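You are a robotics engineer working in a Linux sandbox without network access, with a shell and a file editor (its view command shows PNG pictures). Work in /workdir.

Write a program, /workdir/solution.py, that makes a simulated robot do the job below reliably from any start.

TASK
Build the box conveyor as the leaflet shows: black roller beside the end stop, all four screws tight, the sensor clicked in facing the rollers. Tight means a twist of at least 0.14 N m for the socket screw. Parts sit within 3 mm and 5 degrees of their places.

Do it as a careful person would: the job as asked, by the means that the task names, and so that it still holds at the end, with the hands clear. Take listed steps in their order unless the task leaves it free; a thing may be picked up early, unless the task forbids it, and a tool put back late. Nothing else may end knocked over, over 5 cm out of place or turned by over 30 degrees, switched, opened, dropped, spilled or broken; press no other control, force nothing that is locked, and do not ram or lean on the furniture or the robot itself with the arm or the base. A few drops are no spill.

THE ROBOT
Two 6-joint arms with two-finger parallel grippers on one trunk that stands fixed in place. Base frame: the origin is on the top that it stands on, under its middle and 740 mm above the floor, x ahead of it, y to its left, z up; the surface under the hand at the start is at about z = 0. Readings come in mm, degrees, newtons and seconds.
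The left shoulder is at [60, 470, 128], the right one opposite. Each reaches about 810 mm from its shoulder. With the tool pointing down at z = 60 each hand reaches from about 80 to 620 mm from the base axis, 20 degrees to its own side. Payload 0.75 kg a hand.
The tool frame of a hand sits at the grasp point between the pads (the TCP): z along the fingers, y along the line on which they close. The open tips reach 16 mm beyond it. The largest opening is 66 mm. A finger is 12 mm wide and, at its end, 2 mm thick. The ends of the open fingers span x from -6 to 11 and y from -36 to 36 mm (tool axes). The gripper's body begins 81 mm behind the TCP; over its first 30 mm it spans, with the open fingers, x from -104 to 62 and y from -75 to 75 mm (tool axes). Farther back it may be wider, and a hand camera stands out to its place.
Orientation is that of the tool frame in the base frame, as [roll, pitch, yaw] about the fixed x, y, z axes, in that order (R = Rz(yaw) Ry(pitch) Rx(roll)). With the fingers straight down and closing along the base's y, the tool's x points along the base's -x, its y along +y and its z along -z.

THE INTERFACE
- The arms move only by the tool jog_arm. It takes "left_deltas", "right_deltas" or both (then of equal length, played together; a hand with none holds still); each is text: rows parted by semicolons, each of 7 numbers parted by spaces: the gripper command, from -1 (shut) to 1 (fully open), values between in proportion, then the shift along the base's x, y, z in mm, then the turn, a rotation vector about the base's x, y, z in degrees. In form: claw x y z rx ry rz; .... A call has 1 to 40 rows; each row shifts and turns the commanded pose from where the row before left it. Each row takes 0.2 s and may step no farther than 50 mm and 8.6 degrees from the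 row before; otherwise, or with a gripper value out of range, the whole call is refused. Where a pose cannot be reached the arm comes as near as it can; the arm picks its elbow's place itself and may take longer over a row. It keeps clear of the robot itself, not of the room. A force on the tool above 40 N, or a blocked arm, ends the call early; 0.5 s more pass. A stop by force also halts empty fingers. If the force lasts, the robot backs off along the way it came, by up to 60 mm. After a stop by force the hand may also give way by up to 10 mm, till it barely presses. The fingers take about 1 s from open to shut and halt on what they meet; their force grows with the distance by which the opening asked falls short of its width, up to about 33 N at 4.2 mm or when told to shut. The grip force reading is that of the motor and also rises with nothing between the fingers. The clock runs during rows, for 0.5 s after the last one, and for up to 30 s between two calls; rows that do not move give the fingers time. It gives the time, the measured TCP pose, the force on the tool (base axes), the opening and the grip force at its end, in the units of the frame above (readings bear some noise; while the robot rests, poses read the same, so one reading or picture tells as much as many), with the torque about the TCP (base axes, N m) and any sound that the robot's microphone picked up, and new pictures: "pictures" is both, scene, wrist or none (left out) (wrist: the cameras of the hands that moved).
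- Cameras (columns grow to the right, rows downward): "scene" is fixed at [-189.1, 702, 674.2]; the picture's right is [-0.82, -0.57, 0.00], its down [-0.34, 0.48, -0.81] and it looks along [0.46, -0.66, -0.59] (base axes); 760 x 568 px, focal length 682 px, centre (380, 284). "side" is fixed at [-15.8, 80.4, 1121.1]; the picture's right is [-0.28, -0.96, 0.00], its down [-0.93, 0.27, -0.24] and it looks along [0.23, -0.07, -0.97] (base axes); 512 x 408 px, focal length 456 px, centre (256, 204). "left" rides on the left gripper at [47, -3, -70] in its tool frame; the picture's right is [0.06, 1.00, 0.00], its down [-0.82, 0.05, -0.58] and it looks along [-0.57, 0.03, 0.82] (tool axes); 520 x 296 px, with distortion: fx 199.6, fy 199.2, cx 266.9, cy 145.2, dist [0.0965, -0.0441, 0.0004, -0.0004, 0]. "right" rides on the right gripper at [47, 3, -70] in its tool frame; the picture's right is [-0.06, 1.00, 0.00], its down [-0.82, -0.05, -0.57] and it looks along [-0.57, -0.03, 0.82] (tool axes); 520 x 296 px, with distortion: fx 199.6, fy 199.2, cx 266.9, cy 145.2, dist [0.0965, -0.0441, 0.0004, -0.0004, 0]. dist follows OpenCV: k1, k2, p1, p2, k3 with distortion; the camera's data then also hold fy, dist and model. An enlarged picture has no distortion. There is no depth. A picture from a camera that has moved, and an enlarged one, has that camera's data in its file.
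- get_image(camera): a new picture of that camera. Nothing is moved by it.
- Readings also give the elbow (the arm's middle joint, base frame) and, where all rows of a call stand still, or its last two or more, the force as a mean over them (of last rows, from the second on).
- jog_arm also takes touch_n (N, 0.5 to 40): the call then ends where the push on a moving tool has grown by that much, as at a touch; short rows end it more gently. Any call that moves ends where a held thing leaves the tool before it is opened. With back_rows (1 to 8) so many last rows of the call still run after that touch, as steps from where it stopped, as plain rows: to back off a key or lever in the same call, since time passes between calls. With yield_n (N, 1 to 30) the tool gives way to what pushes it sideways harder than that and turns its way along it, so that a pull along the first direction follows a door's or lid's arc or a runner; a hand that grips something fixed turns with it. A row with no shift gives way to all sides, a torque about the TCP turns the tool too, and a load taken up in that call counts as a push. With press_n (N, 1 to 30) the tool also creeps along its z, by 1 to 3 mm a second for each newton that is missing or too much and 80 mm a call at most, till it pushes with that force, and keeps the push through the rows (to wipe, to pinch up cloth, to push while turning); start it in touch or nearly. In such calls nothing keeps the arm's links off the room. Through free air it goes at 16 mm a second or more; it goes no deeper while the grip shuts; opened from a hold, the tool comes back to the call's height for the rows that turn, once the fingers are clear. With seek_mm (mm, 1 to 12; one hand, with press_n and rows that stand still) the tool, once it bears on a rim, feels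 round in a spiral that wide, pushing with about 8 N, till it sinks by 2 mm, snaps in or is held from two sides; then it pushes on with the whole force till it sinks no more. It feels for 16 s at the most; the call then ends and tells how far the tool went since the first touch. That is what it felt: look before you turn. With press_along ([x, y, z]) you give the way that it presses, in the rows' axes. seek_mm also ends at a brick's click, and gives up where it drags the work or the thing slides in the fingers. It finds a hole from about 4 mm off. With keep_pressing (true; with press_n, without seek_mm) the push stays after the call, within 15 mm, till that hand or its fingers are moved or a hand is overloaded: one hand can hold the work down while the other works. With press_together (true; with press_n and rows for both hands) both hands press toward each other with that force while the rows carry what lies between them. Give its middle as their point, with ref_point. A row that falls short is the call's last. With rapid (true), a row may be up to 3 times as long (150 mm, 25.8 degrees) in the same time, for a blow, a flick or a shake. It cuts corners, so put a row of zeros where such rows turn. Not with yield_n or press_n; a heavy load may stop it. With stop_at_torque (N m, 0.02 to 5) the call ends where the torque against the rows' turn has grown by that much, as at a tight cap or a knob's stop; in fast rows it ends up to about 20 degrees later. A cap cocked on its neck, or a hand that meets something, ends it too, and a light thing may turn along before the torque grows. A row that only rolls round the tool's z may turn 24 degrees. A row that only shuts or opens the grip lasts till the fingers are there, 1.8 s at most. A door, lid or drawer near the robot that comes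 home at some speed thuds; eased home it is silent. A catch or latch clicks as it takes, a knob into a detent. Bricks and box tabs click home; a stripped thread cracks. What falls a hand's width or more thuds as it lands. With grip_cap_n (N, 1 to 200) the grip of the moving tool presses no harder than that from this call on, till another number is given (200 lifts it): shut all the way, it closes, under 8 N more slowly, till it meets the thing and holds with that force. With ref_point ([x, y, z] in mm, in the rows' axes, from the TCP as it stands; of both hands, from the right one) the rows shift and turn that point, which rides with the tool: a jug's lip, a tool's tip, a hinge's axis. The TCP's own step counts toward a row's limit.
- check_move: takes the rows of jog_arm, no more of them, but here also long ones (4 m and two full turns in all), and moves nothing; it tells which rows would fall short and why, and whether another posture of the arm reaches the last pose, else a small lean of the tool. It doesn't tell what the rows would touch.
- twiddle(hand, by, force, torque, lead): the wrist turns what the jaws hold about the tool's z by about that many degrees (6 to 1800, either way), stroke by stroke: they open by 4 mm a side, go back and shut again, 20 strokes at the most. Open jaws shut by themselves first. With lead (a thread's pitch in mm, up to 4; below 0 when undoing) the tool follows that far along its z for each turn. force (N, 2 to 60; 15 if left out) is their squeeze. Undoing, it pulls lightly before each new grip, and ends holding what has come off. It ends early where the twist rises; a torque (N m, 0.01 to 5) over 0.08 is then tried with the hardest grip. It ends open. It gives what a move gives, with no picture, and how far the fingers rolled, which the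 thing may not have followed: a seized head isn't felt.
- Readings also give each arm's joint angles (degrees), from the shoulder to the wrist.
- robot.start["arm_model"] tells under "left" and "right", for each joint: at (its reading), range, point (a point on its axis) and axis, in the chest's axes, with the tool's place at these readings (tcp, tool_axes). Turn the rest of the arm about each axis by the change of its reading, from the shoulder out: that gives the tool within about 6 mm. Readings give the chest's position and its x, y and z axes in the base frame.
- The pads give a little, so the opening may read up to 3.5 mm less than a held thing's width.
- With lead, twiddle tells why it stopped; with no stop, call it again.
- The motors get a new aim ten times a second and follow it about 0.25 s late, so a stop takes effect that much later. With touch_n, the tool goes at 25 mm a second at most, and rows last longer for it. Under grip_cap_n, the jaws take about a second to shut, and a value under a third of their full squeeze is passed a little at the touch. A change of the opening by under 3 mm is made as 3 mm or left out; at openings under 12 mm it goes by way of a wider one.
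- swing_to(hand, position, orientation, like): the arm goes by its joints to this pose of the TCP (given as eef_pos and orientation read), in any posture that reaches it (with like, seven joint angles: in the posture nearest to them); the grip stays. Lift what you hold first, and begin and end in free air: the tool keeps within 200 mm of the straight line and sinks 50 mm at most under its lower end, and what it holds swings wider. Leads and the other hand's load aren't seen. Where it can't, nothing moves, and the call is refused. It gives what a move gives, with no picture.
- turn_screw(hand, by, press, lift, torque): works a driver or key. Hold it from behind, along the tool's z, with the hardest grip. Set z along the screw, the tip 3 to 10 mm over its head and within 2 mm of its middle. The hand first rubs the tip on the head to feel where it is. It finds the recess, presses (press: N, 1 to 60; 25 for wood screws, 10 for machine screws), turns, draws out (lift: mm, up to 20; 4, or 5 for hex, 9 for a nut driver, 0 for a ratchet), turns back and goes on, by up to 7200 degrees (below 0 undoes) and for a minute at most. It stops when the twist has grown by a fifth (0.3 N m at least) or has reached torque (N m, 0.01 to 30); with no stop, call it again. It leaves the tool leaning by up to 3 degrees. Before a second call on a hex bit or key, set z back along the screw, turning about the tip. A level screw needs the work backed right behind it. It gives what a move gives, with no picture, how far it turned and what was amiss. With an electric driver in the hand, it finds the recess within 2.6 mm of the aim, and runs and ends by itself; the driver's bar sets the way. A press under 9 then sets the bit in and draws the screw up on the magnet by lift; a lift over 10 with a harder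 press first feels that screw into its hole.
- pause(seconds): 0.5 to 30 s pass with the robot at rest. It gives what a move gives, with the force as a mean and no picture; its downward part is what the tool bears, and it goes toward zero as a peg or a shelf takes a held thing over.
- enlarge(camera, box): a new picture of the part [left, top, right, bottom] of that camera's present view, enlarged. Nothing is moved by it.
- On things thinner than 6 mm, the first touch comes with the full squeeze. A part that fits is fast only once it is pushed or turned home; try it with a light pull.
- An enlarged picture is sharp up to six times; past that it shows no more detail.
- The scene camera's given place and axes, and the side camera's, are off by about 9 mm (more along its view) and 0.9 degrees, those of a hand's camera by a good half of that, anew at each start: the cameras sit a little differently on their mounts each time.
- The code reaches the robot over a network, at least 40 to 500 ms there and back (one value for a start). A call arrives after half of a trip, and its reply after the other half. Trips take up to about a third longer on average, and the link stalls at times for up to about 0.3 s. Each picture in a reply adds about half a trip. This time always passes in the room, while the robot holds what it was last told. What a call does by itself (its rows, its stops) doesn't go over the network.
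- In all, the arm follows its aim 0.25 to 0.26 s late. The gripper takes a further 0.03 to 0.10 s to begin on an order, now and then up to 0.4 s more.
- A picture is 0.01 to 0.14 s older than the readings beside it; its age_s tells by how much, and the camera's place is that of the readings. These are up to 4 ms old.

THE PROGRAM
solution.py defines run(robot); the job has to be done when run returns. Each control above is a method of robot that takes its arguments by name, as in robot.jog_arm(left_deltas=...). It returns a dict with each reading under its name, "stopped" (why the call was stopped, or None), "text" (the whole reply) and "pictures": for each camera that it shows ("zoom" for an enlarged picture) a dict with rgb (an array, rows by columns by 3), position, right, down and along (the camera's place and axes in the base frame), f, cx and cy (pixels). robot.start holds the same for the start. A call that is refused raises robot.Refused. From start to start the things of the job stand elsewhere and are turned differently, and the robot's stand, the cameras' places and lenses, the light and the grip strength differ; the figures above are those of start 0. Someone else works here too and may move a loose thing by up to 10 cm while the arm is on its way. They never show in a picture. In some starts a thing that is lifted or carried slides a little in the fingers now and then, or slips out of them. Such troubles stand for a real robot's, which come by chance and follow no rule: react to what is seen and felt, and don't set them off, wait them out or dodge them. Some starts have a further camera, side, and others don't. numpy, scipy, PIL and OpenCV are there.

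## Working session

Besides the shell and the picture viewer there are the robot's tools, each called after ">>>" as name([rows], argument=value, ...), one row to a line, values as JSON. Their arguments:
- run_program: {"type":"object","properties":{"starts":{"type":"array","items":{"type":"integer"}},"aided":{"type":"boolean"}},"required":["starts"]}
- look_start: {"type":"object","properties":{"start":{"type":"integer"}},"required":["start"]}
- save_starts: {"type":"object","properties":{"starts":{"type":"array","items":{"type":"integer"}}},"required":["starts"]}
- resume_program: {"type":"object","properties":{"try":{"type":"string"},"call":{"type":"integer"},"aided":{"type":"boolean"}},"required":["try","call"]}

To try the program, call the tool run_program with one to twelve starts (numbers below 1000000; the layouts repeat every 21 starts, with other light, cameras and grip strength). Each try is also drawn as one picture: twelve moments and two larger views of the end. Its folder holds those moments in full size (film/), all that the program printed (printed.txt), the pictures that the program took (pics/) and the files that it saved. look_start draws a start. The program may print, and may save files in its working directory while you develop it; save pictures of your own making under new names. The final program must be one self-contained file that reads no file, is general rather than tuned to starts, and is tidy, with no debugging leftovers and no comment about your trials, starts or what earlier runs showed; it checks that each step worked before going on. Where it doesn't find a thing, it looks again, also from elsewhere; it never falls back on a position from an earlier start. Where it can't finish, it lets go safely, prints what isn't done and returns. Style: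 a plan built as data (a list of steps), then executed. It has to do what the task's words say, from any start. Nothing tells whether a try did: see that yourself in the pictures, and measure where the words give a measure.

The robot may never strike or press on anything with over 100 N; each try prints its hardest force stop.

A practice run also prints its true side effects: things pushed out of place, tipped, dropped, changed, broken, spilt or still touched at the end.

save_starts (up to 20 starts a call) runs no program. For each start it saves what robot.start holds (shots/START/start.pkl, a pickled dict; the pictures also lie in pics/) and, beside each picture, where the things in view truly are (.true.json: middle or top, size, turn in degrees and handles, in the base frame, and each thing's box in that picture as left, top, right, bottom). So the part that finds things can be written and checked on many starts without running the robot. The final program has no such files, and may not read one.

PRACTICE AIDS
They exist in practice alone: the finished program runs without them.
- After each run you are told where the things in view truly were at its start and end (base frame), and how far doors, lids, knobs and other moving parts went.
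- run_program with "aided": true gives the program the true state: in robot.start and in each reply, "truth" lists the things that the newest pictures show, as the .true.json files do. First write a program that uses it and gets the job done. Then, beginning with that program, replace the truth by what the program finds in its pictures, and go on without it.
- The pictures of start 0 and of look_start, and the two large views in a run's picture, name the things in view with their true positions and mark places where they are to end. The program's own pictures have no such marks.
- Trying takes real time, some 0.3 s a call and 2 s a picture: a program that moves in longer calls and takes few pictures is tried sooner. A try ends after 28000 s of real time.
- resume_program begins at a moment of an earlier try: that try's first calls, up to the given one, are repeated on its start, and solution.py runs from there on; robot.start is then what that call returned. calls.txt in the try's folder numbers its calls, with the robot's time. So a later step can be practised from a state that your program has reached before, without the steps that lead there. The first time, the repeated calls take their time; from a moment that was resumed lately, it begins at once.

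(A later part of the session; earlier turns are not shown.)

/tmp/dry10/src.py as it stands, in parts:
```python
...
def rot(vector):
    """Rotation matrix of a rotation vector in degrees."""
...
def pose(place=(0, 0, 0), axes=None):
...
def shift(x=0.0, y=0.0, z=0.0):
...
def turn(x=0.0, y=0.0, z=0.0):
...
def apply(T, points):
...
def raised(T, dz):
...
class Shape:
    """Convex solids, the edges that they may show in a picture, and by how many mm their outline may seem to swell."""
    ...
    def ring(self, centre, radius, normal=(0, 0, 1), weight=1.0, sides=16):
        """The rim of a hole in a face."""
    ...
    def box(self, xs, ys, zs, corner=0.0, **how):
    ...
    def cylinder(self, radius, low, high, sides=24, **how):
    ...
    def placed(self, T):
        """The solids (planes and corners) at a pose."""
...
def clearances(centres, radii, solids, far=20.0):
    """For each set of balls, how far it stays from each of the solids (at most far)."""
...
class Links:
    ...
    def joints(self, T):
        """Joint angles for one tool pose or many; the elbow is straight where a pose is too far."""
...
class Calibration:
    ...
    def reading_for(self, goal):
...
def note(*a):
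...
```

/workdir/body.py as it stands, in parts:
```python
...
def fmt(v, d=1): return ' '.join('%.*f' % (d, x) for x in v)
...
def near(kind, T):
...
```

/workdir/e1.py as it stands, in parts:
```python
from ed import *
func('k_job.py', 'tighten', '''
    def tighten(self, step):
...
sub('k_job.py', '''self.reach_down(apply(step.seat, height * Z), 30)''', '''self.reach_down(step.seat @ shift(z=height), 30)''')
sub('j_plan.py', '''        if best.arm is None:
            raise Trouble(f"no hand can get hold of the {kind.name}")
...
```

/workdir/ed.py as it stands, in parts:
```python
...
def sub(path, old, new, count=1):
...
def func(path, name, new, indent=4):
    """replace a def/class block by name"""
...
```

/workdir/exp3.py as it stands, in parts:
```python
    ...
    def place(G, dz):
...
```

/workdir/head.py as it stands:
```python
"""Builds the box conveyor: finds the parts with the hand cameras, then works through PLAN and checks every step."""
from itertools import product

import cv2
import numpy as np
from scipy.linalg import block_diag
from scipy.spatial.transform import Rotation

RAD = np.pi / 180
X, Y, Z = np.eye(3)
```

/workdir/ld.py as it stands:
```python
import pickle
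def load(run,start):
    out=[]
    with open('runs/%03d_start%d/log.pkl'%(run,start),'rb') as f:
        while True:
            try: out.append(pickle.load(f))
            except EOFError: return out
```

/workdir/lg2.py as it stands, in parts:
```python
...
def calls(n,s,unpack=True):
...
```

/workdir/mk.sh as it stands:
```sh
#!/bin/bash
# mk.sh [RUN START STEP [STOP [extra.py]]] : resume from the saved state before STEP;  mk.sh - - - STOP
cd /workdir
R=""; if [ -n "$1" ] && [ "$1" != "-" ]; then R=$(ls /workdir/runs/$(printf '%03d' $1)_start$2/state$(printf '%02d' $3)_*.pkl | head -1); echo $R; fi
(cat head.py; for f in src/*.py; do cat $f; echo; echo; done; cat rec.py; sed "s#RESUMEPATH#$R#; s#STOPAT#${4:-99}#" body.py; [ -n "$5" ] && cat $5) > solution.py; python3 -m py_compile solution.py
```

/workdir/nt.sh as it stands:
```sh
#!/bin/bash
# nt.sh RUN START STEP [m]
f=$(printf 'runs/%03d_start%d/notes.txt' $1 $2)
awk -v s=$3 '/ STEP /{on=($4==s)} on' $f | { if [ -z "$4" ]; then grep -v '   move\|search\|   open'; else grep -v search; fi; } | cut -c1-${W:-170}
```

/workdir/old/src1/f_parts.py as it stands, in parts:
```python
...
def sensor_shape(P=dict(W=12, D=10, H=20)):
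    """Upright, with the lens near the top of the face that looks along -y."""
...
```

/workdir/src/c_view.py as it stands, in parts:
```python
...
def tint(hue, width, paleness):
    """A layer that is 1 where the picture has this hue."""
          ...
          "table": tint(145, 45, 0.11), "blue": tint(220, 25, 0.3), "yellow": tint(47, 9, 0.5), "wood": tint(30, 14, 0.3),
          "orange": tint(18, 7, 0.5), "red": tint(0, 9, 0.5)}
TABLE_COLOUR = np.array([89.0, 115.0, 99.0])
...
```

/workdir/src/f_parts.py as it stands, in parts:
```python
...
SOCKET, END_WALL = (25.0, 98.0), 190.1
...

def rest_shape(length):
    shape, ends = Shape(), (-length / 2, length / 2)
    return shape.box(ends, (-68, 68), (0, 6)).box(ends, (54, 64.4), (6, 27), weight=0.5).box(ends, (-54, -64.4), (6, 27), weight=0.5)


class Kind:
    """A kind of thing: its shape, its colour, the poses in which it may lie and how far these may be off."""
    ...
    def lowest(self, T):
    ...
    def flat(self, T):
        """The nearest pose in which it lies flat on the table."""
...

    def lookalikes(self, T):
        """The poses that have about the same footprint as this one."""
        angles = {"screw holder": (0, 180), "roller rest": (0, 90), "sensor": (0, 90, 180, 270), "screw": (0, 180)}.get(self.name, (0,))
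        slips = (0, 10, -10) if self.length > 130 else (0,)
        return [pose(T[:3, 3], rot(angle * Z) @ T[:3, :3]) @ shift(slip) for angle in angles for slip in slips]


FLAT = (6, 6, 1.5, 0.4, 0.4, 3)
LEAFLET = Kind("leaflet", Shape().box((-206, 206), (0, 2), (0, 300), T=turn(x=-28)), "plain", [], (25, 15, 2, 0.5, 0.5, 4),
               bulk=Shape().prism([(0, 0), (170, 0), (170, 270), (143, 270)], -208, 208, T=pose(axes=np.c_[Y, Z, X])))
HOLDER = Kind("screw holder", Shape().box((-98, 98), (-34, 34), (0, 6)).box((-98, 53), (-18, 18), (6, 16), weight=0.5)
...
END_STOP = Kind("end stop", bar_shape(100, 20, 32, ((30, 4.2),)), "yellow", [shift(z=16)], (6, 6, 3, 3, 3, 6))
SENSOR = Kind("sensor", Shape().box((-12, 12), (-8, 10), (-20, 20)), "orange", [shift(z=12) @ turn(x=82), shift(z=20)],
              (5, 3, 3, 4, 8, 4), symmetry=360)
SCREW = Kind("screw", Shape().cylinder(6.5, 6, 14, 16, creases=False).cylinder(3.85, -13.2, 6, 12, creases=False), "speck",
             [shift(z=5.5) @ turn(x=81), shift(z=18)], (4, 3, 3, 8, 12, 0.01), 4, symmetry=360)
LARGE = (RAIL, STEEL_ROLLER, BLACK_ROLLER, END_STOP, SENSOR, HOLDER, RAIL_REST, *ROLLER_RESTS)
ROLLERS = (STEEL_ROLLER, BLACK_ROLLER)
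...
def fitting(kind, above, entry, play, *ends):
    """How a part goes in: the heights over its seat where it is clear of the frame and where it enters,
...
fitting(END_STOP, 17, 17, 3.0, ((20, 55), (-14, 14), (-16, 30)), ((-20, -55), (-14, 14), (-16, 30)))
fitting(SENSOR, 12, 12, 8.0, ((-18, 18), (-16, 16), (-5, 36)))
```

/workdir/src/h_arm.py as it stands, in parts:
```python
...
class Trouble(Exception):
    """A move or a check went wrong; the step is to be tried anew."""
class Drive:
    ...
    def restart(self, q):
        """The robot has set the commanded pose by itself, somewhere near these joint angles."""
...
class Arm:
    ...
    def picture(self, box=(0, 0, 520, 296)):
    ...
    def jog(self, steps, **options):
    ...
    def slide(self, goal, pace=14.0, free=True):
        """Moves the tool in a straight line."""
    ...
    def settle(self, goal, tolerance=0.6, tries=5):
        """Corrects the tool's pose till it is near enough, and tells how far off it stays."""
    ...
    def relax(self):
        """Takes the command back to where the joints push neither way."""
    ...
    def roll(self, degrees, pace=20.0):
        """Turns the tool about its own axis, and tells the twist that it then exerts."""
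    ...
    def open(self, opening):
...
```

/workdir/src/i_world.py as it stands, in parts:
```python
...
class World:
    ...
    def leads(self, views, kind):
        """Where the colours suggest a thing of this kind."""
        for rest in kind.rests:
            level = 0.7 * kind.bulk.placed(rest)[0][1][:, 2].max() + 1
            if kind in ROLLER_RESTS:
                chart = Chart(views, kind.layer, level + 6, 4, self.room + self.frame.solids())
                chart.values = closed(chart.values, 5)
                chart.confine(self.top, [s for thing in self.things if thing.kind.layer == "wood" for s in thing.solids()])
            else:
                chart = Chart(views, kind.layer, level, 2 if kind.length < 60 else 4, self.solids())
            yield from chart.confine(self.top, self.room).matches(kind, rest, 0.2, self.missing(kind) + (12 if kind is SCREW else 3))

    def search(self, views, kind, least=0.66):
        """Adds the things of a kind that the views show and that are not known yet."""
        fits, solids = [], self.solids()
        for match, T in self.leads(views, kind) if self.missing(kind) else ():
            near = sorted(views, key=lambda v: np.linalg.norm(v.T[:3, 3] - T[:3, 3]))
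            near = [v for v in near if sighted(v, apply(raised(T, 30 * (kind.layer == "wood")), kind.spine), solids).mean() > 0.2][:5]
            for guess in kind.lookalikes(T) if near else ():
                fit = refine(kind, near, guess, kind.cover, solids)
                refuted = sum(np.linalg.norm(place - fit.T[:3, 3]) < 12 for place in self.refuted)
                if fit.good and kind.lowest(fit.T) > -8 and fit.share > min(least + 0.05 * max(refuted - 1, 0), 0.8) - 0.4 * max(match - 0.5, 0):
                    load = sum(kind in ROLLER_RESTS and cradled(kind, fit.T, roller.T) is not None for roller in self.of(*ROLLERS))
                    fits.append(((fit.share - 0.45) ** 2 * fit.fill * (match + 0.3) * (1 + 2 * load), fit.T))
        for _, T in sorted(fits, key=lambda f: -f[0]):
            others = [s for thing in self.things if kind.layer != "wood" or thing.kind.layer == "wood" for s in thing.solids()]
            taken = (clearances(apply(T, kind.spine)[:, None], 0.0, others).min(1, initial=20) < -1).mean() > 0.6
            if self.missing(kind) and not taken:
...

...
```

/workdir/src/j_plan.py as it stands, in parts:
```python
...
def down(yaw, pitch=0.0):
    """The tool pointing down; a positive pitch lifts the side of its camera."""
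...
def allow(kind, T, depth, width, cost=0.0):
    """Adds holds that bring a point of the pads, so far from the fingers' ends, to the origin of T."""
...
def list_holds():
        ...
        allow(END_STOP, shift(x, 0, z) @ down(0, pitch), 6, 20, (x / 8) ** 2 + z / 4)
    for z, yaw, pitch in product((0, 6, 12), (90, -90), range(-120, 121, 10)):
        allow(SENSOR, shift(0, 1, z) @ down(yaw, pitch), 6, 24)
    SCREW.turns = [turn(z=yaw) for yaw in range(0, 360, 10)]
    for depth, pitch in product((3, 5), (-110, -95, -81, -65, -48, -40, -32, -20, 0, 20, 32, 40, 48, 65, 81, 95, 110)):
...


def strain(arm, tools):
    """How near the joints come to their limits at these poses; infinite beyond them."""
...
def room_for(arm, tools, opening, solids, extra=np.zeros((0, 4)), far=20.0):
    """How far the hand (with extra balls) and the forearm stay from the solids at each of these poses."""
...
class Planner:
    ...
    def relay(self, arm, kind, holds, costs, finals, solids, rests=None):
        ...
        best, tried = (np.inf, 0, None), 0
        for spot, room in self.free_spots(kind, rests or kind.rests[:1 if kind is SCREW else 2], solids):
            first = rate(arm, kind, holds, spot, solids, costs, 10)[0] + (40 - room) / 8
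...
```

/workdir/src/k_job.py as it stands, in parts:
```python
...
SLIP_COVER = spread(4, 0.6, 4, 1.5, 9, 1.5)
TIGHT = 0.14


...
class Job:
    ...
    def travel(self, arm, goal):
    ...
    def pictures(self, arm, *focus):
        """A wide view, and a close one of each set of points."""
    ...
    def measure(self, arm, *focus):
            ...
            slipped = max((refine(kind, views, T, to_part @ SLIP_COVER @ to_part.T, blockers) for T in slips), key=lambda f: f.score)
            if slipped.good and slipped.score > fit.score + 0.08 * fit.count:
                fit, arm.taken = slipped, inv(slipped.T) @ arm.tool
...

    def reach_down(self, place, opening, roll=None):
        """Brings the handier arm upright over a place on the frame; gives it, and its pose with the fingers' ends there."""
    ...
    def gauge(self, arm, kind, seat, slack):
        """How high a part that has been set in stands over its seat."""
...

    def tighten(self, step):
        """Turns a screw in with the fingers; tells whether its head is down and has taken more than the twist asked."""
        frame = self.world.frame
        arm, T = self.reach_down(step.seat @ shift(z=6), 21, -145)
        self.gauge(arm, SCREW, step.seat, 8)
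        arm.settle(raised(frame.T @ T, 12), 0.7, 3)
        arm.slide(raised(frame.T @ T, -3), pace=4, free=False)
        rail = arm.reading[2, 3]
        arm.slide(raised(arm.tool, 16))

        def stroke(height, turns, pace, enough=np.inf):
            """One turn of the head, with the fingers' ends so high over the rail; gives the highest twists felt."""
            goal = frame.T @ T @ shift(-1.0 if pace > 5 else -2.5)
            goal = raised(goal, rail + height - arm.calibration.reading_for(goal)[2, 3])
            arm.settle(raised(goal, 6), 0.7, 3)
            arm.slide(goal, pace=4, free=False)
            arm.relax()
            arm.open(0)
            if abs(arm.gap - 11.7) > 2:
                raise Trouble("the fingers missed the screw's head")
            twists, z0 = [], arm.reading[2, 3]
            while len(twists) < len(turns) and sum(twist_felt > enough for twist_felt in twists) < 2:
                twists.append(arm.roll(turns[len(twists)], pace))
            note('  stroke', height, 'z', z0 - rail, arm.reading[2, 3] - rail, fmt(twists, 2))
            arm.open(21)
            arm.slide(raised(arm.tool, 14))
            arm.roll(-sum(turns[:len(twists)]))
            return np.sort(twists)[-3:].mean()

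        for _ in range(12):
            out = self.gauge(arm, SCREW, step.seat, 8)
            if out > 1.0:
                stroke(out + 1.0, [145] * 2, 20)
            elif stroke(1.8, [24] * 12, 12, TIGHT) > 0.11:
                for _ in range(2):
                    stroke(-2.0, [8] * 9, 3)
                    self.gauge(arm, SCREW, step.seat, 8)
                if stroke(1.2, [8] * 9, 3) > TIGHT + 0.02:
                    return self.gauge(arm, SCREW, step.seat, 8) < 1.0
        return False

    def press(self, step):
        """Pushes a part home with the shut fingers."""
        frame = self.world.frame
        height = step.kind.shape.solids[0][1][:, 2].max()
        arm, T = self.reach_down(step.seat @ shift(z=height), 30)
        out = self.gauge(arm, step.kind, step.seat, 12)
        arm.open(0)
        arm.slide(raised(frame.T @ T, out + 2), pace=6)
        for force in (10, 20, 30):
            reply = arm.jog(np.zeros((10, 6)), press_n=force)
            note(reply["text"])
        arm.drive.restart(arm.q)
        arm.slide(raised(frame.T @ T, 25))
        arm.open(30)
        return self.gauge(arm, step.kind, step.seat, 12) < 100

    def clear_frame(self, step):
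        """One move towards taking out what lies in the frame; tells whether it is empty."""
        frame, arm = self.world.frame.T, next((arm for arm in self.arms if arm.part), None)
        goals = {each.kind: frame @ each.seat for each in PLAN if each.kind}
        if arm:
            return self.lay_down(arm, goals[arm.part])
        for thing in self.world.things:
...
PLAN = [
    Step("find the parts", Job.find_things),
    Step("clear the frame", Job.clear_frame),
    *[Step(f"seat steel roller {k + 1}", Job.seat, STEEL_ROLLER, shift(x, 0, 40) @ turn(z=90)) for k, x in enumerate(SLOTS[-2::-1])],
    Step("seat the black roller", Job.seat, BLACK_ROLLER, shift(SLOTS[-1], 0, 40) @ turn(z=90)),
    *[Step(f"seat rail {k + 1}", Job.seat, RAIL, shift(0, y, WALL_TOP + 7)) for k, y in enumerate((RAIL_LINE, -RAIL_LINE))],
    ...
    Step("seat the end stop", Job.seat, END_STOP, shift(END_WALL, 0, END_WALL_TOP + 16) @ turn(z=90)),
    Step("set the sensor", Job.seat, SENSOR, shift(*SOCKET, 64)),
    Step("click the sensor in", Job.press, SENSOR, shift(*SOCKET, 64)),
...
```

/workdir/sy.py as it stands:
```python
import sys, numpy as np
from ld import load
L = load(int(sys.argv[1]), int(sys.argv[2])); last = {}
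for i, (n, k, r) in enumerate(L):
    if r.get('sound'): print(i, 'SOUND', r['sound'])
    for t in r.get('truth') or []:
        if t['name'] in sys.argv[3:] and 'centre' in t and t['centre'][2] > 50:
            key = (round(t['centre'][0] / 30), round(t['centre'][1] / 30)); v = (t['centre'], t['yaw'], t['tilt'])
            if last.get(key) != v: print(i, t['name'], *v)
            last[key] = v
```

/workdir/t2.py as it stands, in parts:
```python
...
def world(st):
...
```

View /workdir/o.png

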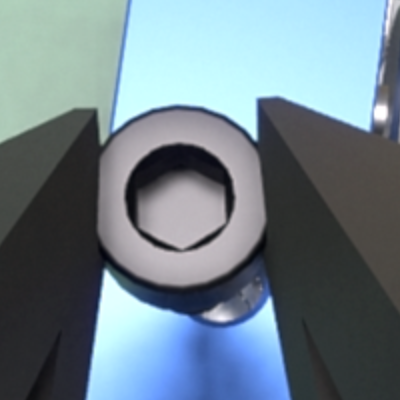

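```bash
cd /workdir; cat > e2.py <<'E'
from ed import *
sub('c_view.py', '"orange": tint(18, 7, 0.5), "red": tint(0, 9, 0.5)}', '"orange": tint(20, 9, 0.5)}')
sub('f_parts.py', '''SENSOR = Kind("sensor", Shape().box((-12, 12), (-8, 10), (-20, 20)), "orange", [shift(z=12) @ turn(x=82), shift(z=20)],
              (5, 3, 3, 4, 8, 4), symmetry=360)
SCREW = Kind("screw", Shape().cylinder(6.5, 6, 14, 16, creases=False).cylinder(3.85, -13.2, 6, 12, creases=False), "speck",
             [shift(z=5.5) @ turn(x=81), shift(z=18)], (4, 3, 3, 8, 12, 0.01), 4, symmetry=360)
''', '''SENSOR = Kind("sensor", sensor_shape(), "orange", [shift(z=12.5) @ turn(x=82), shift(z=20), shift(z=10) @ turn(x=-90),
                                                   shift(z=12) @ turn(y=90), shift(z=12) @ turn(y=-90), shift(z=20) @ turn(x=180)],
              (4, 4, 4, 4, 6, 5), bulk=Shape().box((-12, 12), (-13, 13), (-20, 20)))
SCREW = Kind("screw", Shape().cylinder(6.5, 6, 14, 16, creases=False).cylinder(3.85, -13.2, 6, 12, creases=False).ring(14 * Z, 3.75),
             "speck", [shift(z=5.5) @ turn(x=81), shift(z=18)], (4, 3, 3, 8, 12, 0.01), 4, symmetry=360)
''')
sub('f_parts.py', '''def rest_shape(length):''', '''def sensor_shape():
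    shape = Shape().box((-12, 12), (-10, 10), (-20, 20), 1.5).cylinder(7, 10, 13, 16, T=shift(z=10) @ turn(x=90), creases=False, weight=2)
    return shape.ring((0, -13, 10), 4.5, -Y)


def rest_shape(length):''')
func('f_parts.py', 'lookalikes', '''
    def lookalikes(self, T):
        """The poses that have about the same footprint as this one."""
        if self.name == "sensor":
            flips = [T @ turn(y=over) @ turn(z=roll) for over in (0, 180) for roll in (0, 90, 180, 270)]
            return [T] + [self.flat(each) if abs(self.lowest(T)) < 5 else each for each in flips[1:]]
        angles = {"screw holder": (0, 180), "roller rest": (0, 90), "screw": (0, 180)}.get(self.name, (0,))
        slips = (0, 10, -10) if self.length > 130 else (0,)
        return [pose(T[:3, 3], rot(angle * Z) @ T[:3, :3]) @ shift(slip) for angle in angles for slip in slips]
''')
sub('f_parts.py', "fitting(SENSOR, 12, 12, 8.0,", "fitting(SENSOR, 9, 8.8, 4.0,")
sub('i_world.py', "        for rest in kind.rests:\n            level", "        for rest in kind.rests[:2]:\n            level")
sub('j_plan.py', '''    for z, yaw, pitch in product((0, 6, 12), (90, -90), range(-120, 121, 10)):
        allow(SENSOR, shift(0, 1, z) @ down(yaw, pitch), 6, 24)
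''', '''    for yaw, pitch in product((0, 180), range(-180, 180, 10)):
        for z in (0, 6, 12):
            allow(SENSOR, shift(z=z) @ down(yaw + 90, pitch), 6, 24)
        allow(SENSOR, shift(0, -1.5, 10) @ down(yaw, pitch), 6, 23, 15)
''')
sub('j_plan.py', "rests or kind.rests[:1 if kind is SCREW else 2]", "rests or kind.rests[:1 if kind is SCREW else 3]")
sub('k_job.py', '''            if slipped.good and slipped.score > fit.score + 0.08 * fit.count:''',
 '''            pinched = clearances(apply(arm.tool, PADS)[None], 0.0, kind.shape.placed(slipped.T)).min() < 0
            if slipped.good and pinched and slipped.score > fit.score + 0.08 * fit.count:''')
sub('k_job.py', "TIGHT = 0.14\n", "PADS = np.array(list(product((-2, 2, 6), [0], (4, 8, 12, 15))), float)\nTIGHT = 0.14\n")
sub('k_job.py', "shift(*SOCKET, 64)", "shift(*SOCKET, 67)", 2)
func('k_job.py', 'reach_down', '''
    def reach_down(self, place, opening, yaws, pitches=(0,), roll=None):
        """Brings the handier arm over a place on the frame; gives it, and its pose with the fingers' ends there."""
        options, solids = [], self.world.solids([self.world.frame])
        for arm, yaw, pitch in product(self.arms, yaws, pitches):
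            T = shift(*place[:3, 3]) @ down(yaw, pitch) @ shift(z=-16)
            tools = np.array([self.world.frame.T @ raised(T, dz) for dz in (0, 25)])
            cost = strain(arm, tools).mean() + 30 / max(room_for(arm, tools, opening, solids).min(), 0.1) + abs(pitch) / 4
            options.append((cost + (0 if roll is None else abs(arm.links.joints(tools[0])[5] - roll) / 10), arm, T))
        _, arm, T = min(options, key=lambda option: option[0])
        arm.open(opening)
        self.travel(arm, raised(self.world.frame.T @ T, 25))
        return arm, T
''')
func('k_job.py', 'tighten', '''
    def tighten(self, step):
        """Turns a screw in with the fingers; tells whether its head is down and has taken more than the twist asked."""
        frame = self.world.frame
        arm, T = self.reach_down(step.seat @ shift(z=6), 21, range(-180, 180, 10), roll=-145)
        self.gauge(arm, SCREW, step.seat, 8)
        arm.settle(raised(frame.T @ T, 12), 0.7, 3)
        arm.slide(raised(frame.T @ T, -3), pace=4, free=False)
        rail, sinking = arm.reading[2, 3], 1.0
        arm.slide(raised(arm.tool, 16))

        def stroke(height, turns, pace, enough=np.inf):
            """Turns the head with the fingers' ends so high over the rail; gives the highest twists felt without rubbing on it."""
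            nonlocal sinking
            goal = frame.T @ T @ shift(-1.0 if pace > 5 else -2.5)
            goal = raised(goal, rail + height + sinking - arm.calibration.reading_for(goal)[2, 3])
            arm.settle(raised(goal, 6), 0.7, 3)
            arm.slide(goal, pace=4, free=False)
            arm.relax()
            arm.open(0)
            if abs(arm.gap - 11.7) > 2:
                raise Trouble("the fingers missed the screw's head")
            sinking += 0.6 * (rail + height - arm.reading[2, 3])
            twists, z0 = [], arm.reading[2, 3]
            while len(twists) < len(turns) and sum(felt > enough for felt in twists) < 2:
                twists.append(arm.roll(turns[len(twists)], pace))
            free = arm.reading[2, 3] > rail + 0.3
            note('  stroke', height, 'z', z0 - rail, arm.reading[2, 3] - rail, fmt(twists, 2))
            arm.open(21)
            arm.slide(raised(arm.tool, 14))
            arm.roll(-sum(turns[:len(twists)]))
            return np.sort(twists)[-3:].mean() * free

        proofs, seated = 0, False
        for _ in range(16):
            out = self.gauge(arm, SCREW, step.seat, 8)
            if out > 1.3:
                stroke(out + 1.0, [145] * 2, 20)
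            elif proofs == 2:
                return True
            elif seated:
                felt = stroke(1.4, [8] * 9, 3)
                proofs, seated = proofs + (felt > TIGHT + 0.02), felt > 0.1
            else:
                seated = stroke(2.0, [24] * 12, 12, TIGHT) > 0.11
        return False
''')
func('k_job.py', 'press', '''
    def press(self, step):
        """Grips a part that stands in its socket and pushes it straight down till it clicks home."""
        frame = self.world.frame
        arm, T = self.reach_down(step.seat @ shift(z=6), 36, (90, -90), (0, 4, -4, 8, -8, 14, -14, 20, -20))
        T = T @ shift(-2.0)
        out = self.gauge(arm, step.kind, raised(step.seat, -6), 10)
        arm.settle(raised(frame.T @ T, 8), 0.7, 3)
        arm.slide(frame.T @ T, pace=4)
        arm.relax()
        arm.open(0)
        for force in (5, 8, 12, 16, 20, 25, 30):
            reply = arm.jog(np.zeros((6, 6)), press_n=force)
            note(force, fmt(arm.reading[:3, 3]), fmt(reply[arm.side + "_orientation"]), fmt(reply[arm.side + "_ft_force"]), near(step.kind, arm.tool), [l for l in reply["text"].split("\\n") if not l.startswith(("left", "right", "chest"))])
            if reply["stopped"]:
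                break
        arm.drive.restart(arm.q)
        arm.open(36)
        arm.slide(raised(frame.T @ T, 25))
        return self.gauge(arm, step.kind, raised(step.seat, -6), 10) < 100
''')
E
python3 e2.py; ./mk.sh 22 10 21; head -3 runs/022_start10/calls.txt | cut -c1-100;  tail -1 runs/022_start10/calls.txt | cut -c1-100
```

```text
/workdir/runs/022_start10/state21_339.pkl
1 1.0 s jog_arm
2 5.0 s jog_arm
3 8.2 s jog_arm
1221 1953.6 s jog_arm
```

>>> resume_program(try="022_start10", call=1194, aided=true)

```text
start 10: the program ran to its end; ended at 2041 s after 112 calls; force stops 3, the hardest at 41 N; side effects: none; picture: runs/023_start10/film.png
truly, at the start (base frame, mm): steel roller middle [351.0, 502.0, 14.0], turned 119.0 degrees; steel roller middle [280.0, 384.0, 22.0], turned -90.0 degrees; steel roller middle [280.0, 336.0, 22.0], turned -90.0 degrees; steel roller middle [210.0, 237.0, 14.0], turned 108.0 degrees; steel roller middle [486.0, 415.0, 22.0], turned -83.0 degrees; steel roller middle [492.0, 368.0, 22.0], turned -83.0 degrees; brake roller middle [462.0, 240.0, 14.0], turned 77.0 degrees; guide rail middle [455.0, 22.0, 19.0], turned -87.0 degrees; guide rail middle [515.0, 25.0, 19.0], turned -87.0 degrees; end stop middle [455.0, -240.0, 16.0], turned 12.0 degrees; socket screw middle [136.0, -238.0, 18.0], turned -64.0 degrees; socket screw middle [284.0, -177.0, 5.0], turned -141.0 degrees; socket screw middle [169.0, -306.0, 18.0], turned -64.0 degrees; socket screw middle [186.0, -340.0, 18.0], turned -64.0 degrees; box sensor middle [355.0, -444.0, 11.0], turned -95.0 degrees; roller rest middle [492.0, 368.0, 14.0], turned -83.0 degrees
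truly, at the end (base frame, mm): steel roller middle [302.0, 185.0, 40.0], turned -90.0 degrees; steel roller middle [303.0, 135.0, 40.0], turned -90.0 degrees; steel roller middle [303.0, 85.0, 40.0], turned 90.0 degrees; steel roller middle [303.0, -65.0, 40.0], turned 90.0 degrees; steel roller middle [304.0, 35.0, 40.0], turned 90.0 degrees; steel roller middle [304.0, -15.0, 40.0], turned -90.0 degrees; brake roller middle [303.0, -115.0, 40.0], turned 90.0 degrees; guide rail middle [234.0, 35.0, 57.0], turned -90.0 degrees; guide rail middle [372.0, 35.0, 57.0], turned -90.0 degrees; end stop middle [303.0, -155.0, 56.0], turned -90.0 degrees; socket screw middle [372.0, -90.0, 58.0], turned -169.0 degrees; socket screw middle [234.0, 160.0, 58.0], turned -63.0 degrees; socket screw middle [234.0, -90.0, 58.0], turned -54.0 degrees; socket screw middle [372.0, 160.0, 58.0], turned -175.0 degrees; box sensor middle [399.0, 12.0, 69.0], turned -90.0 degrees; hex driver middle [204.0, -380.0, 65.0], turned -64.0 degrees
2033 7
```

```bash
cd /workdir; W=330 ./nt.sh 23 10 21 m | head -48; python3 sy.py 23 10 "box sensor" | head -20; ls start0/pics; ls *.png | head -40
```

```text
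0 0s STEP 21 click the sensor in
1 1896s    open l 36 gap 35.9
2 1900s    move r tool 298.4 -410.3 225.2 miss -1.6 -0.4 0.2 F 11 4 3 
3 1905s    move l tool 395.9 14.0 111.6 miss -0.4 3.6 -2.0 F -12 21 -3 
5 1905s !! click the sensor in: the sensor cannot be made out in its place
6 1908s    open l 36 gap 35.9
7 1909s    move l tool 396.2 12.4 112.5 miss -0.2 1.9 -1.1 F -15 22 -5 
9 1909s !! click the sensor in: the sensor cannot be made out in its place
10 1912s    open l 36 gap 35.9
11 1913s    move l tool 396.8 12.2 112.2 miss 0.5 1.6 -1.4 F -15 22 -4 
13 1913s !! click the sensor in: the sensor cannot be made out in its place
14 1916s    open l 36 gap 35.9
15 1917s    move l tool 397.2 11.9 111.7 miss 0.9 1.4 -1.9 F -10 18 -2 
17 1917s !! click the sensor in: the sensor cannot be made out in its place
18 1920s    open l 36 gap 35.9
19 1921s    move l tool 396.7 11.1 111.4 miss 0.3 0.6 -2.2 F -13 22 -6 
21 1921s !! click the sensor in: the sensor cannot be made out in its place
22 1923s    open l 36 gap 35.9
23 1925s    move l tool 397.1 11.5 110.1 miss 0.7 1.0 -3.5 F -7 12 -4 
25 1925s !! click the sensor in: the sensor cannot be made out in its place
26 1927s    open l 36 gap 35.9
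27 1929s    move l tool 396.1 10.6 109.7 miss -0.3 0.2 -3.9 F -8 14 -3 
29 1929s !! click the sensor in: the sensor cannot be made out in its place
30 1932s    move l tool 393.0 15.5 141.3 miss -0.6 1.0 1.6 F 2 -2 -8 
31 1933s    open l 36 gap 35.9
32 1935s    move l tool 394.8 12.5 109.8 miss -1.6 2.1 -3.8 F -4 4 2 
34 1935s !! click the sensor in: the sensor cannot be made out in its place
35 1938s    move l tool 393.3 16.6 139.0 miss -0.1 1.7 -0.8 F 2 -1 -8 
36 1939s    open l 36 gap 35.9
37 1941s    move l tool 395.8 12.2 109.2 miss -0.5 1.8 -4.5 F 1 -4 5 
39 1941s !! click the sensor in: the sensor cannot be made out in its place
40 1943s    move l tool 393.0 17.9 137.6 miss -0.6 2.2 -1.5 F 1 -2 -8 
41 1944s    open l 36 gap 35.9
42 1946s    move l tool 396.1 10.5 109.3 miss -0.3 0.1 -4.4 F 1 -1 6 
44 1946s !! click the sensor in: the sensor cannot be made out in its place
45 1949s    move l tool 392.4 16.9 138.6 miss -0.5 1.0 -0.7 F 1 -1 -8 
46 1950s    open l 36 gap 35.9
47 1952s    move l tool 394.9 11.8 108.7 miss -1.5 1.4 -5.0 F 2 -2 6 
49 1952s !! click the sensor in: the sensor cannot be made out in its place
50 1955s    move l tool 393.2 14.8 137.9 miss 0.2 0.0 -0.8 F 2 -3 -8 
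51 1956s    open l 36 gap 35.9
52 1958s    move l tool 397.2 11.7 110.2 miss 0.9 1.3 -3.4 F 0 -2 6 
54 1958s !! click the sensor in: the sensor cannot be made out in its place
55 1960s    open l 36 gap 35.9
56 1962s    move l tool 395.5 9.7 117.1 miss -0.8 -0.7 3.5 F 13 -21 1 
58 1962s !! click the sensor in: the sensor cannot be made out in its place
59 1964s    open l 36 gap 35.9
60 1966s    move l tool 395.3 11.7 111.0 miss -1.1 1.3 -2.6 F -14 23 -5 
0 box sensor [399.0, 10.0, 67.0] -90.0 0
77 box sensor [399.0, 11.0, 68.0] -91.0 2
78 box sensor [400.0, 10.0, 67.0] -90.0 1
82 box sensor [400.0, 9.0, 67.0] -90.0 3
83 box sensor [401.0, 9.0, 67.0] -90.0 6
85 box sensor [399.0, 10.0, 67.0] -90.0 0
100 box sensor [400.0, 10.0, 67.0] -90.0 0
102 box sensor [400.0, 10.0, 67.0] -90.0 1
103 box sensor [400.0, 9.0, 67.0] -90.0 2
104 box sensor [401.0, 9.0, 67.0] -90.0 6
105 box sensor [401.0, 9.0, 67.0] -90.0 7
107 box sensor [399.0, 10.0, 67.0] -90.0 0
111 box sensor [399.0, 12.0, 69.0] -90.0 9
000_left.json
000_left.png
000_right.json
000_right.png
000_scene.json
000_scene.png
000_side.json
000_side.png
o.png
```

```bash
cd /workdir; W=330 ./nt.sh 23 10 21 m | tail -48 | grep -v "   open"; python3 - <<'E'
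from ld import load
import cv2, numpy as np
def im(L,i,w=640):
    p=list(L[i][2]['pictures'].values())[0]; a=cv2.imdecode(p['rgb'],1)[:,:,::-1]
    a=cv2.resize(a,(w,int(w*a.shape[0]/a.shape[1])))[:420]; return np.pad(a,((0,420-a.shape[0]),(0,0),(0,0)))
L=load(23,10); M=load(22,10)
ims=[im(L,4),im(L,5),im(M,312),im(M,313)]
cv2.imwrite('o.png',np.vstack([np.hstack(ims[k:k+2]) for k in (0,2)]))
E
```

```text
54 1958s !! click the sensor in: the sensor cannot be made out in its place
56 1962s    move l tool 395.5 9.7 117.1 miss -0.8 -0.7 3.5 F 13 -21 1 
58 1962s !! click the sensor in: the sensor cannot be made out in its place
60 1966s    move l tool 395.3 11.7 111.0 miss -1.1 1.3 -2.6 F -14 23 -5 
62 1966s !! click the sensor in: the sensor cannot be made out in its place
64 1970s    move l tool 395.4 11.9 109.7 miss -0.9 1.5 -3.9 F -7 12 -1 
66 1970s !! click the sensor in: the sensor cannot be made out in its place
67 1973s    move l tool 392.0 17.5 140.6 miss -1.0 1.6 0.9 F 2 -2 -8 
69 1976s    move l tool 395.0 12.1 109.1 miss -1.3 1.7 -4.6 F 1 -3 6 
71 1976s   gauge sensor 11.12 truth [399.0, 10.0, 67.0, 0] fits fra:0.75/767/1.0 sen:0.48/387/0.3 sen:0.56/412/0.4 sen:0.60/433/0.4 sen:0.56/423/0.4
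72 1978s    move l tool 397.4 12.3 93.9 miss -0.9 2.0 -3.2 F 1 -3 6 
73 1979s    move l tool 397.8 12.0 94.0 miss -0.5 1.7 -3.1 F -13 23 -3 
74 1980s    move l tool 397.7 12.0 94.0 miss -0.6 1.7 -3.1 F -13 21 -3 
75 1982s    move l tool 398.5 11.7 86.5 miss 0.2 1.3 -2.6 F 2 -3 6 
78 1986s 5 401.0 9.3 87.3 179.0 14.8 178.3 3.0 -10.8 12.5 [400.0, 10.0, 67.0, 1] ['t: 1986.4']
79 1988s 8 401.1 9.2 87.2 179.1 14.8 178.3 0.3 -5.3 9.8 [400.0, 10.0, 67.0, 1] ['t: 1988.5']
80 1990s 12 401.3 9.0 87.1 179.3 14.9 178.3 0.1 -6.9 18.8 [400.0, 10.0, 67.0, 1] ['t: 1990.5']
81 1992s 16 401.4 9.0 87.0 179.5 15.0 178.3 -3.3 -4.8 21.1 [400.0, 10.0, 67.0, 1] ['t: 1992.5']
82 1994s 20 401.9 8.7 86.7 179.8 15.2 178.4 -6.7 1.9 24.9 [400.0, 9.0, 67.0, 3] ['t: 1994.5']
83 1996s 25 403.6 8.8 85.7 -180.0 15.4 178.5 -11.0 5.9 30.4 [401.0, 9.0, 67.0, 6] ['t: 1996.5']
84 1998s 30 405.4 9.1 84.0 -179.8 15.6 178.5 -9.1 14.8 -0.5 [401.0, 9.0, 67.0, 6] ['t: 1998.3', 'stops so far: 1, the hardest at 40 N', 'stopped in row 6 (left hand): the force on the tool passed its limit at 40 N (the readings are from after the stop); the commanded pose is now the measured one']
86 2002s    move l tool 396.9 11.2 106.2 miss -1.4 0.8 -7.9 F -13 21 -5 
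88 2002s !! click the sensor in: the sensor cannot be made out in its place
89 2004s    move l tool 394.0 13.4 138.2 miss -0.5 -1.4 2.0 F 2 -2 -8 
91 2007s    move l tool 396.7 11.4 111.5 miss 0.3 1.0 -2.1 F -4 3 4 
93 2007s   gauge sensor 5.99 truth [399.0, 10.0, 67.0, 0] fits fra:0.75/735/1.0 sen:0.51/386/0.5 sen:0.56/415/0.4 sen:0.74/420/0.5 sen:0.49/432/0.6
94 2010s    move l tool 399.8 12.7 95.0 miss 1.5 2.3 -2.1 F 2 -2 5 
95 2011s    move l tool 399.5 10.8 96.9 miss 1.2 0.4 -0.2 F -14 23 -5 
96 2012s    move l tool 397.9 10.7 96.6 miss -0.4 0.3 -0.5 F 17 -26 1 
97 2014s    move l tool 399.4 11.1 87.5 miss 1.1 0.7 -1.6 F 0 -2 6 
100 2018s 5 402.7 9.1 89.0 179.1 14.9 178.4 0.3 -6.3 11.1 [400.0, 10.0, 67.0, 0] ['t: 2018.3', 'stops so far: 1, the hardest at 40 N']
101 2020s 8 402.7 9.2 89.0 179.2 15.0 178.4 -1.0 -3.3 9.5 [400.0, 10.0, 67.0, 0] ['t: 2020.4', 'stops so far: 1, the hardest at 40 N']
102 2022s 12 402.9 9.1 88.9 179.4 15.1 178.4 -4.5 -1.7 16.9 [400.0, 10.0, 67.0, 1] ['t: 2022.4', 'stops so far: 1, the hardest at 40 N']
103 2024s 16 403.8 8.8 88.6 179.6 15.2 178.5 -4.1 -0.9 22.1 [400.0, 9.0, 67.0, 2] ['t: 2024.4', 'stops so far: 1, the hardest at 40 N']
104 2026s 20 405.6 8.8 87.8 180.0 15.5 178.6 -5.8 0.0 25.7 [401.0, 9.0, 67.0, 6] ['t: 2026.4', 'stops so far: 1, the hardest at 40 N']
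105 2028s 25 406.4 8.6 86.9 -179.9 15.7 178.6 -10.5 7.1 30.1 [401.0, 9.0, 67.0, 7] ['t: 2028.4', 'stops so far: 1, the hardest at 40 N']
106 2030s 30 408.5 9.0 84.6 -179.7 15.8 178.6 -9.7 16.4 -1.9 [401.0, 9.0, 67.0, 7] ['t: 2030.4', 'stops so far: 2, the hardest at 41 N', 'stopped in row 6 (left hand): the force on the tool passed its limit at 41 N (the readings are from after the stop); the commanded pose is now the measured one']
108 2034s    move l tool 397.6 11.6 109.3 miss -0.7 1.2 -4.8 F -14 23 -5 
110 2034s   gauge sensor 5.99 truth [399.0, 10.0, 67.0, 0] fits fra:0.76/730/1.0 sen:0.53/386/0.5 sen:0.54/413/0.4 sen:0.74/418/0.5 sen:0.51/428/0.6
```

View /workdir/o.png

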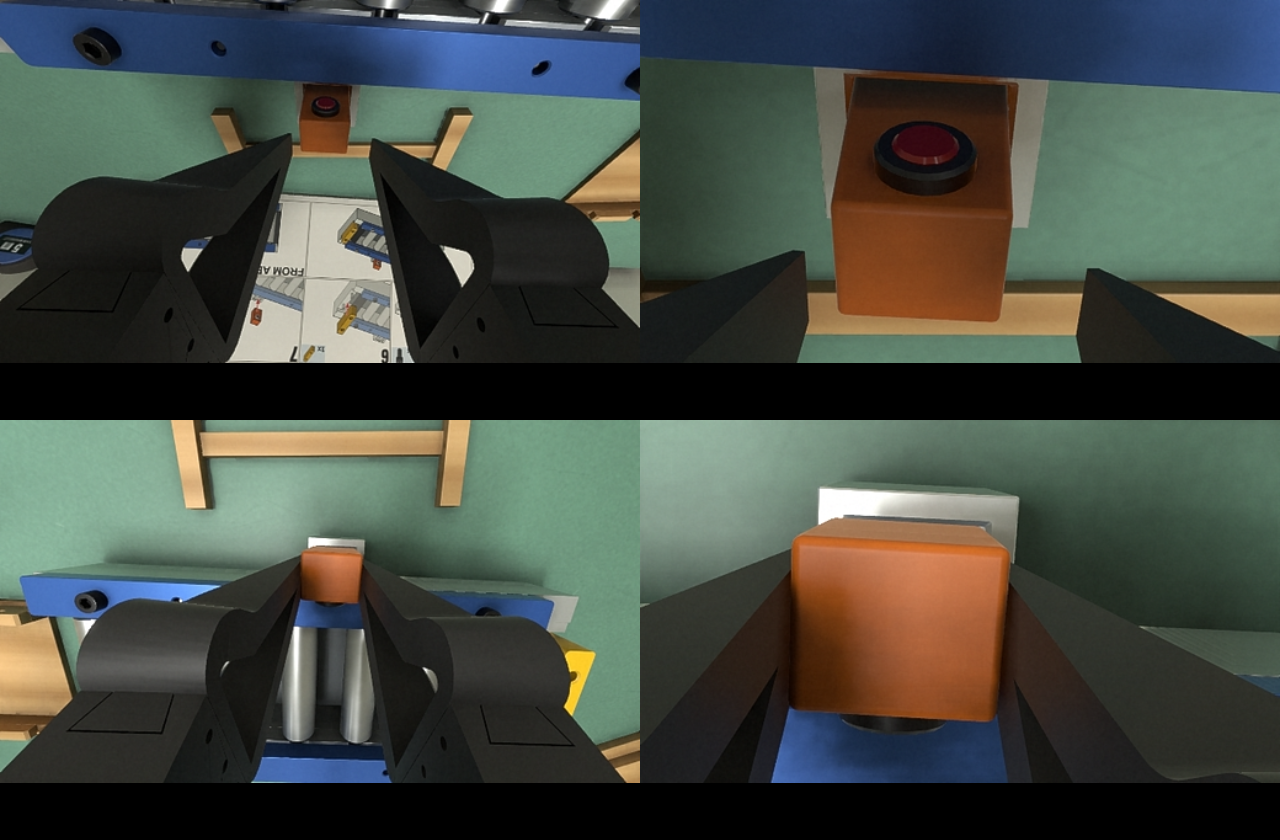

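```bash
cd /workdir; cat > x20.py <<'E'
def _look(job, step):
    fr = job.world.frame
    P = (fr.T @ shift(*SOCKET, 50))[:3, 3]
    for side, yaw, pitch in ((0, 0, 30), (0, 90, 20), (1, 0, 35), (0, 0, -10), (1, -60, 20)):
        arm = job.arms[side]; arm.open(66)
        job.travel(arm, shift(*P) @ down(yaw, pitch) @ shift(z=-50))
        job.pictures(arm, P + np.array([[-15, -15, 0], [15, 15, 0], [-15, 15, 0], [15, -15, 0]]))
    arm = job.arms[0]
    job.travel(arm, shift(430, 60, 170) @ down(0, -35))
    for box in ((0, 0, 520, 296), (130, 0, 390, 148), (0, 0, 260, 148), (260, 0, 520, 148)): arm.picture(box)
    job.travel(arm, shift(400, 60, 200) @ down(0, 55))
    for box in ((0, 0, 520, 296), (130, 0, 390, 148), (0, 0, 260, 148), (260, 0, 520, 148)): arm.picture(box)
    return True
PLAN[20].action = _look
E
./mk.sh 22 10 20 21 x20.py; python3 - <<'E'
from ld import load
L=load(22,10)
for i in range(314,328): print(i,[l for l in L[i][2]['text'].split('\n') if not l.startswith(('left','right','chest')) and 'times;' not in l][:4])
E
```

```text
/workdir/runs/022_start10/state20_215.pkl
314 ['t: 1852.2']
315 []
316 []
317 ['t: 1854.4']
318 ['t: 1855.4']
319 ['t: 1856.6']
320 ['t: 1858.2']
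321 ['t: 1862.1']
322 ['t: 1866.0']
323 ['t: 1867.8']
324 []
325 []
326 ['t: 1870.8']
327 ['t: 1872.5']
```

>>> resume_program(try="022_start10", call=1070, aided=true)

```text
start 10: the program ran to its end; ended at 1711 s after 35 calls; force stops 0; side effects: none; picture: runs/024_start10/film.png
truly, at the start (base frame, mm): steel roller middle [351.0, 502.0, 14.0], turned 119.0 degrees; steel roller middle [280.0, 384.0, 22.0], turned -90.0 degrees; steel roller middle [280.0, 336.0, 22.0], turned -90.0 degrees; steel roller middle [210.0, 237.0, 14.0], turned 108.0 degrees; steel roller middle [486.0, 415.0, 22.0], turned -83.0 degrees; steel roller middle [492.0, 368.0, 22.0], turned -83.0 degrees; brake roller middle [462.0, 240.0, 14.0], turned 77.0 degrees; guide rail middle [455.0, 22.0, 19.0], turned -87.0 degrees; guide rail middle [515.0, 25.0, 19.0], turned -87.0 degrees; end stop middle [455.0, -240.0, 16.0], turned 12.0 degrees; socket screw middle [136.0, -238.0, 18.0], turned -64.0 degrees; socket screw middle [284.0, -177.0, 5.0], turned -141.0 degrees; socket screw middle [169.0, -306.0, 18.0], turned -64.0 degrees; socket screw middle [186.0, -340.0, 18.0], turned -64.0 degrees; box sensor middle [355.0, -444.0, 11.0], turned -95.0 degrees; roller rest middle [492.0, 368.0, 14.0], turned -83.0 degrees
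truly, at the end (base frame, mm): steel roller middle [302.0, 185.0, 40.0], turned -90.0 degrees; steel roller middle [303.0, 135.0, 40.0], turned -90.0 degrees; steel roller middle [303.0, 85.0, 40.0], turned 90.0 degrees; steel roller middle [303.0, -65.0, 40.0], turned 90.0 degrees; steel roller middle [304.0, 35.0, 40.0], turned 90.0 degrees; steel roller middle [304.0, -15.0, 40.0], turned -90.0 degrees; brake roller middle [303.0, -115.0, 40.0], turned 90.0 degrees; guide rail middle [234.0, 35.0, 57.0], turned -90.0 degrees; guide rail middle [372.0, 35.0, 57.0], turned -90.0 degrees; end stop middle [303.0, -155.0, 56.0], turned -90.0 degrees; socket screw middle [372.0, -90.0, 58.0], turned -169.0 degrees; socket screw middle [234.0, 160.0, 58.0], turned -63.0 degrees; socket screw middle [234.0, -90.0, 58.0], turned -54.0 degrees; socket screw middle [372.0, 160.0, 58.0], turned -175.0 degrees; box sensor middle [355.0, -444.0, 11.0], turned -95.0 degrees; hex driver middle [204.0, -380.0, 65.0], turned -64.0 degrees
1708
```

```bash
cd /workdir; cat > pv.py <<'E'
# pv.py RUN START cols width calls... : montage of logged pictures
import sys, cv2, numpy as np
from ld import load
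L=load(int(sys.argv[1]),int(sys.argv[2])); cols,w=int(sys.argv[3]),int(sys.argv[4]); H=int(w*0.62)
def im(i):
    p=list(L[i][2]['pictures'].values())[0]; a=cv2.imdecode(p['rgb'],1)[:,:,::-1]
    s=min(w/a.shape[1],H/a.shape[0]); a=cv2.resize(a,None,fx=s,fy=s); a=np.pad(a,((0,H-a.shape[0]),(0,w-a.shape[1]),(0,0)))
    return cv2.putText(a.copy(),str(i),(4,16),0,.5,(0,0,255),1)
ims=[im(int(i)) for i in sys.argv[5:]]
while len(ims)%cols: ims.append(ims[0]*0)
cv2.imwrite('o.png',np.vstack([np.hstack(ims[k:k+cols]) for k in range(0,len(ims),cols)]))
E
python3 -c "
from ld import load
print([i for i,(n,k,r) in enumerate(load(24,10)) if n=='enlarge'])"
```

```text
[4, 5, 8, 9, 13, 14, 18, 19, 23, 24, 27, 28, 29, 30, 32, 33, 34, 35]
```

```bash
cd /workdir; python3 pv.py 24 10 3 520 5 9 14 19 24 27
```

```text
(no output)
```

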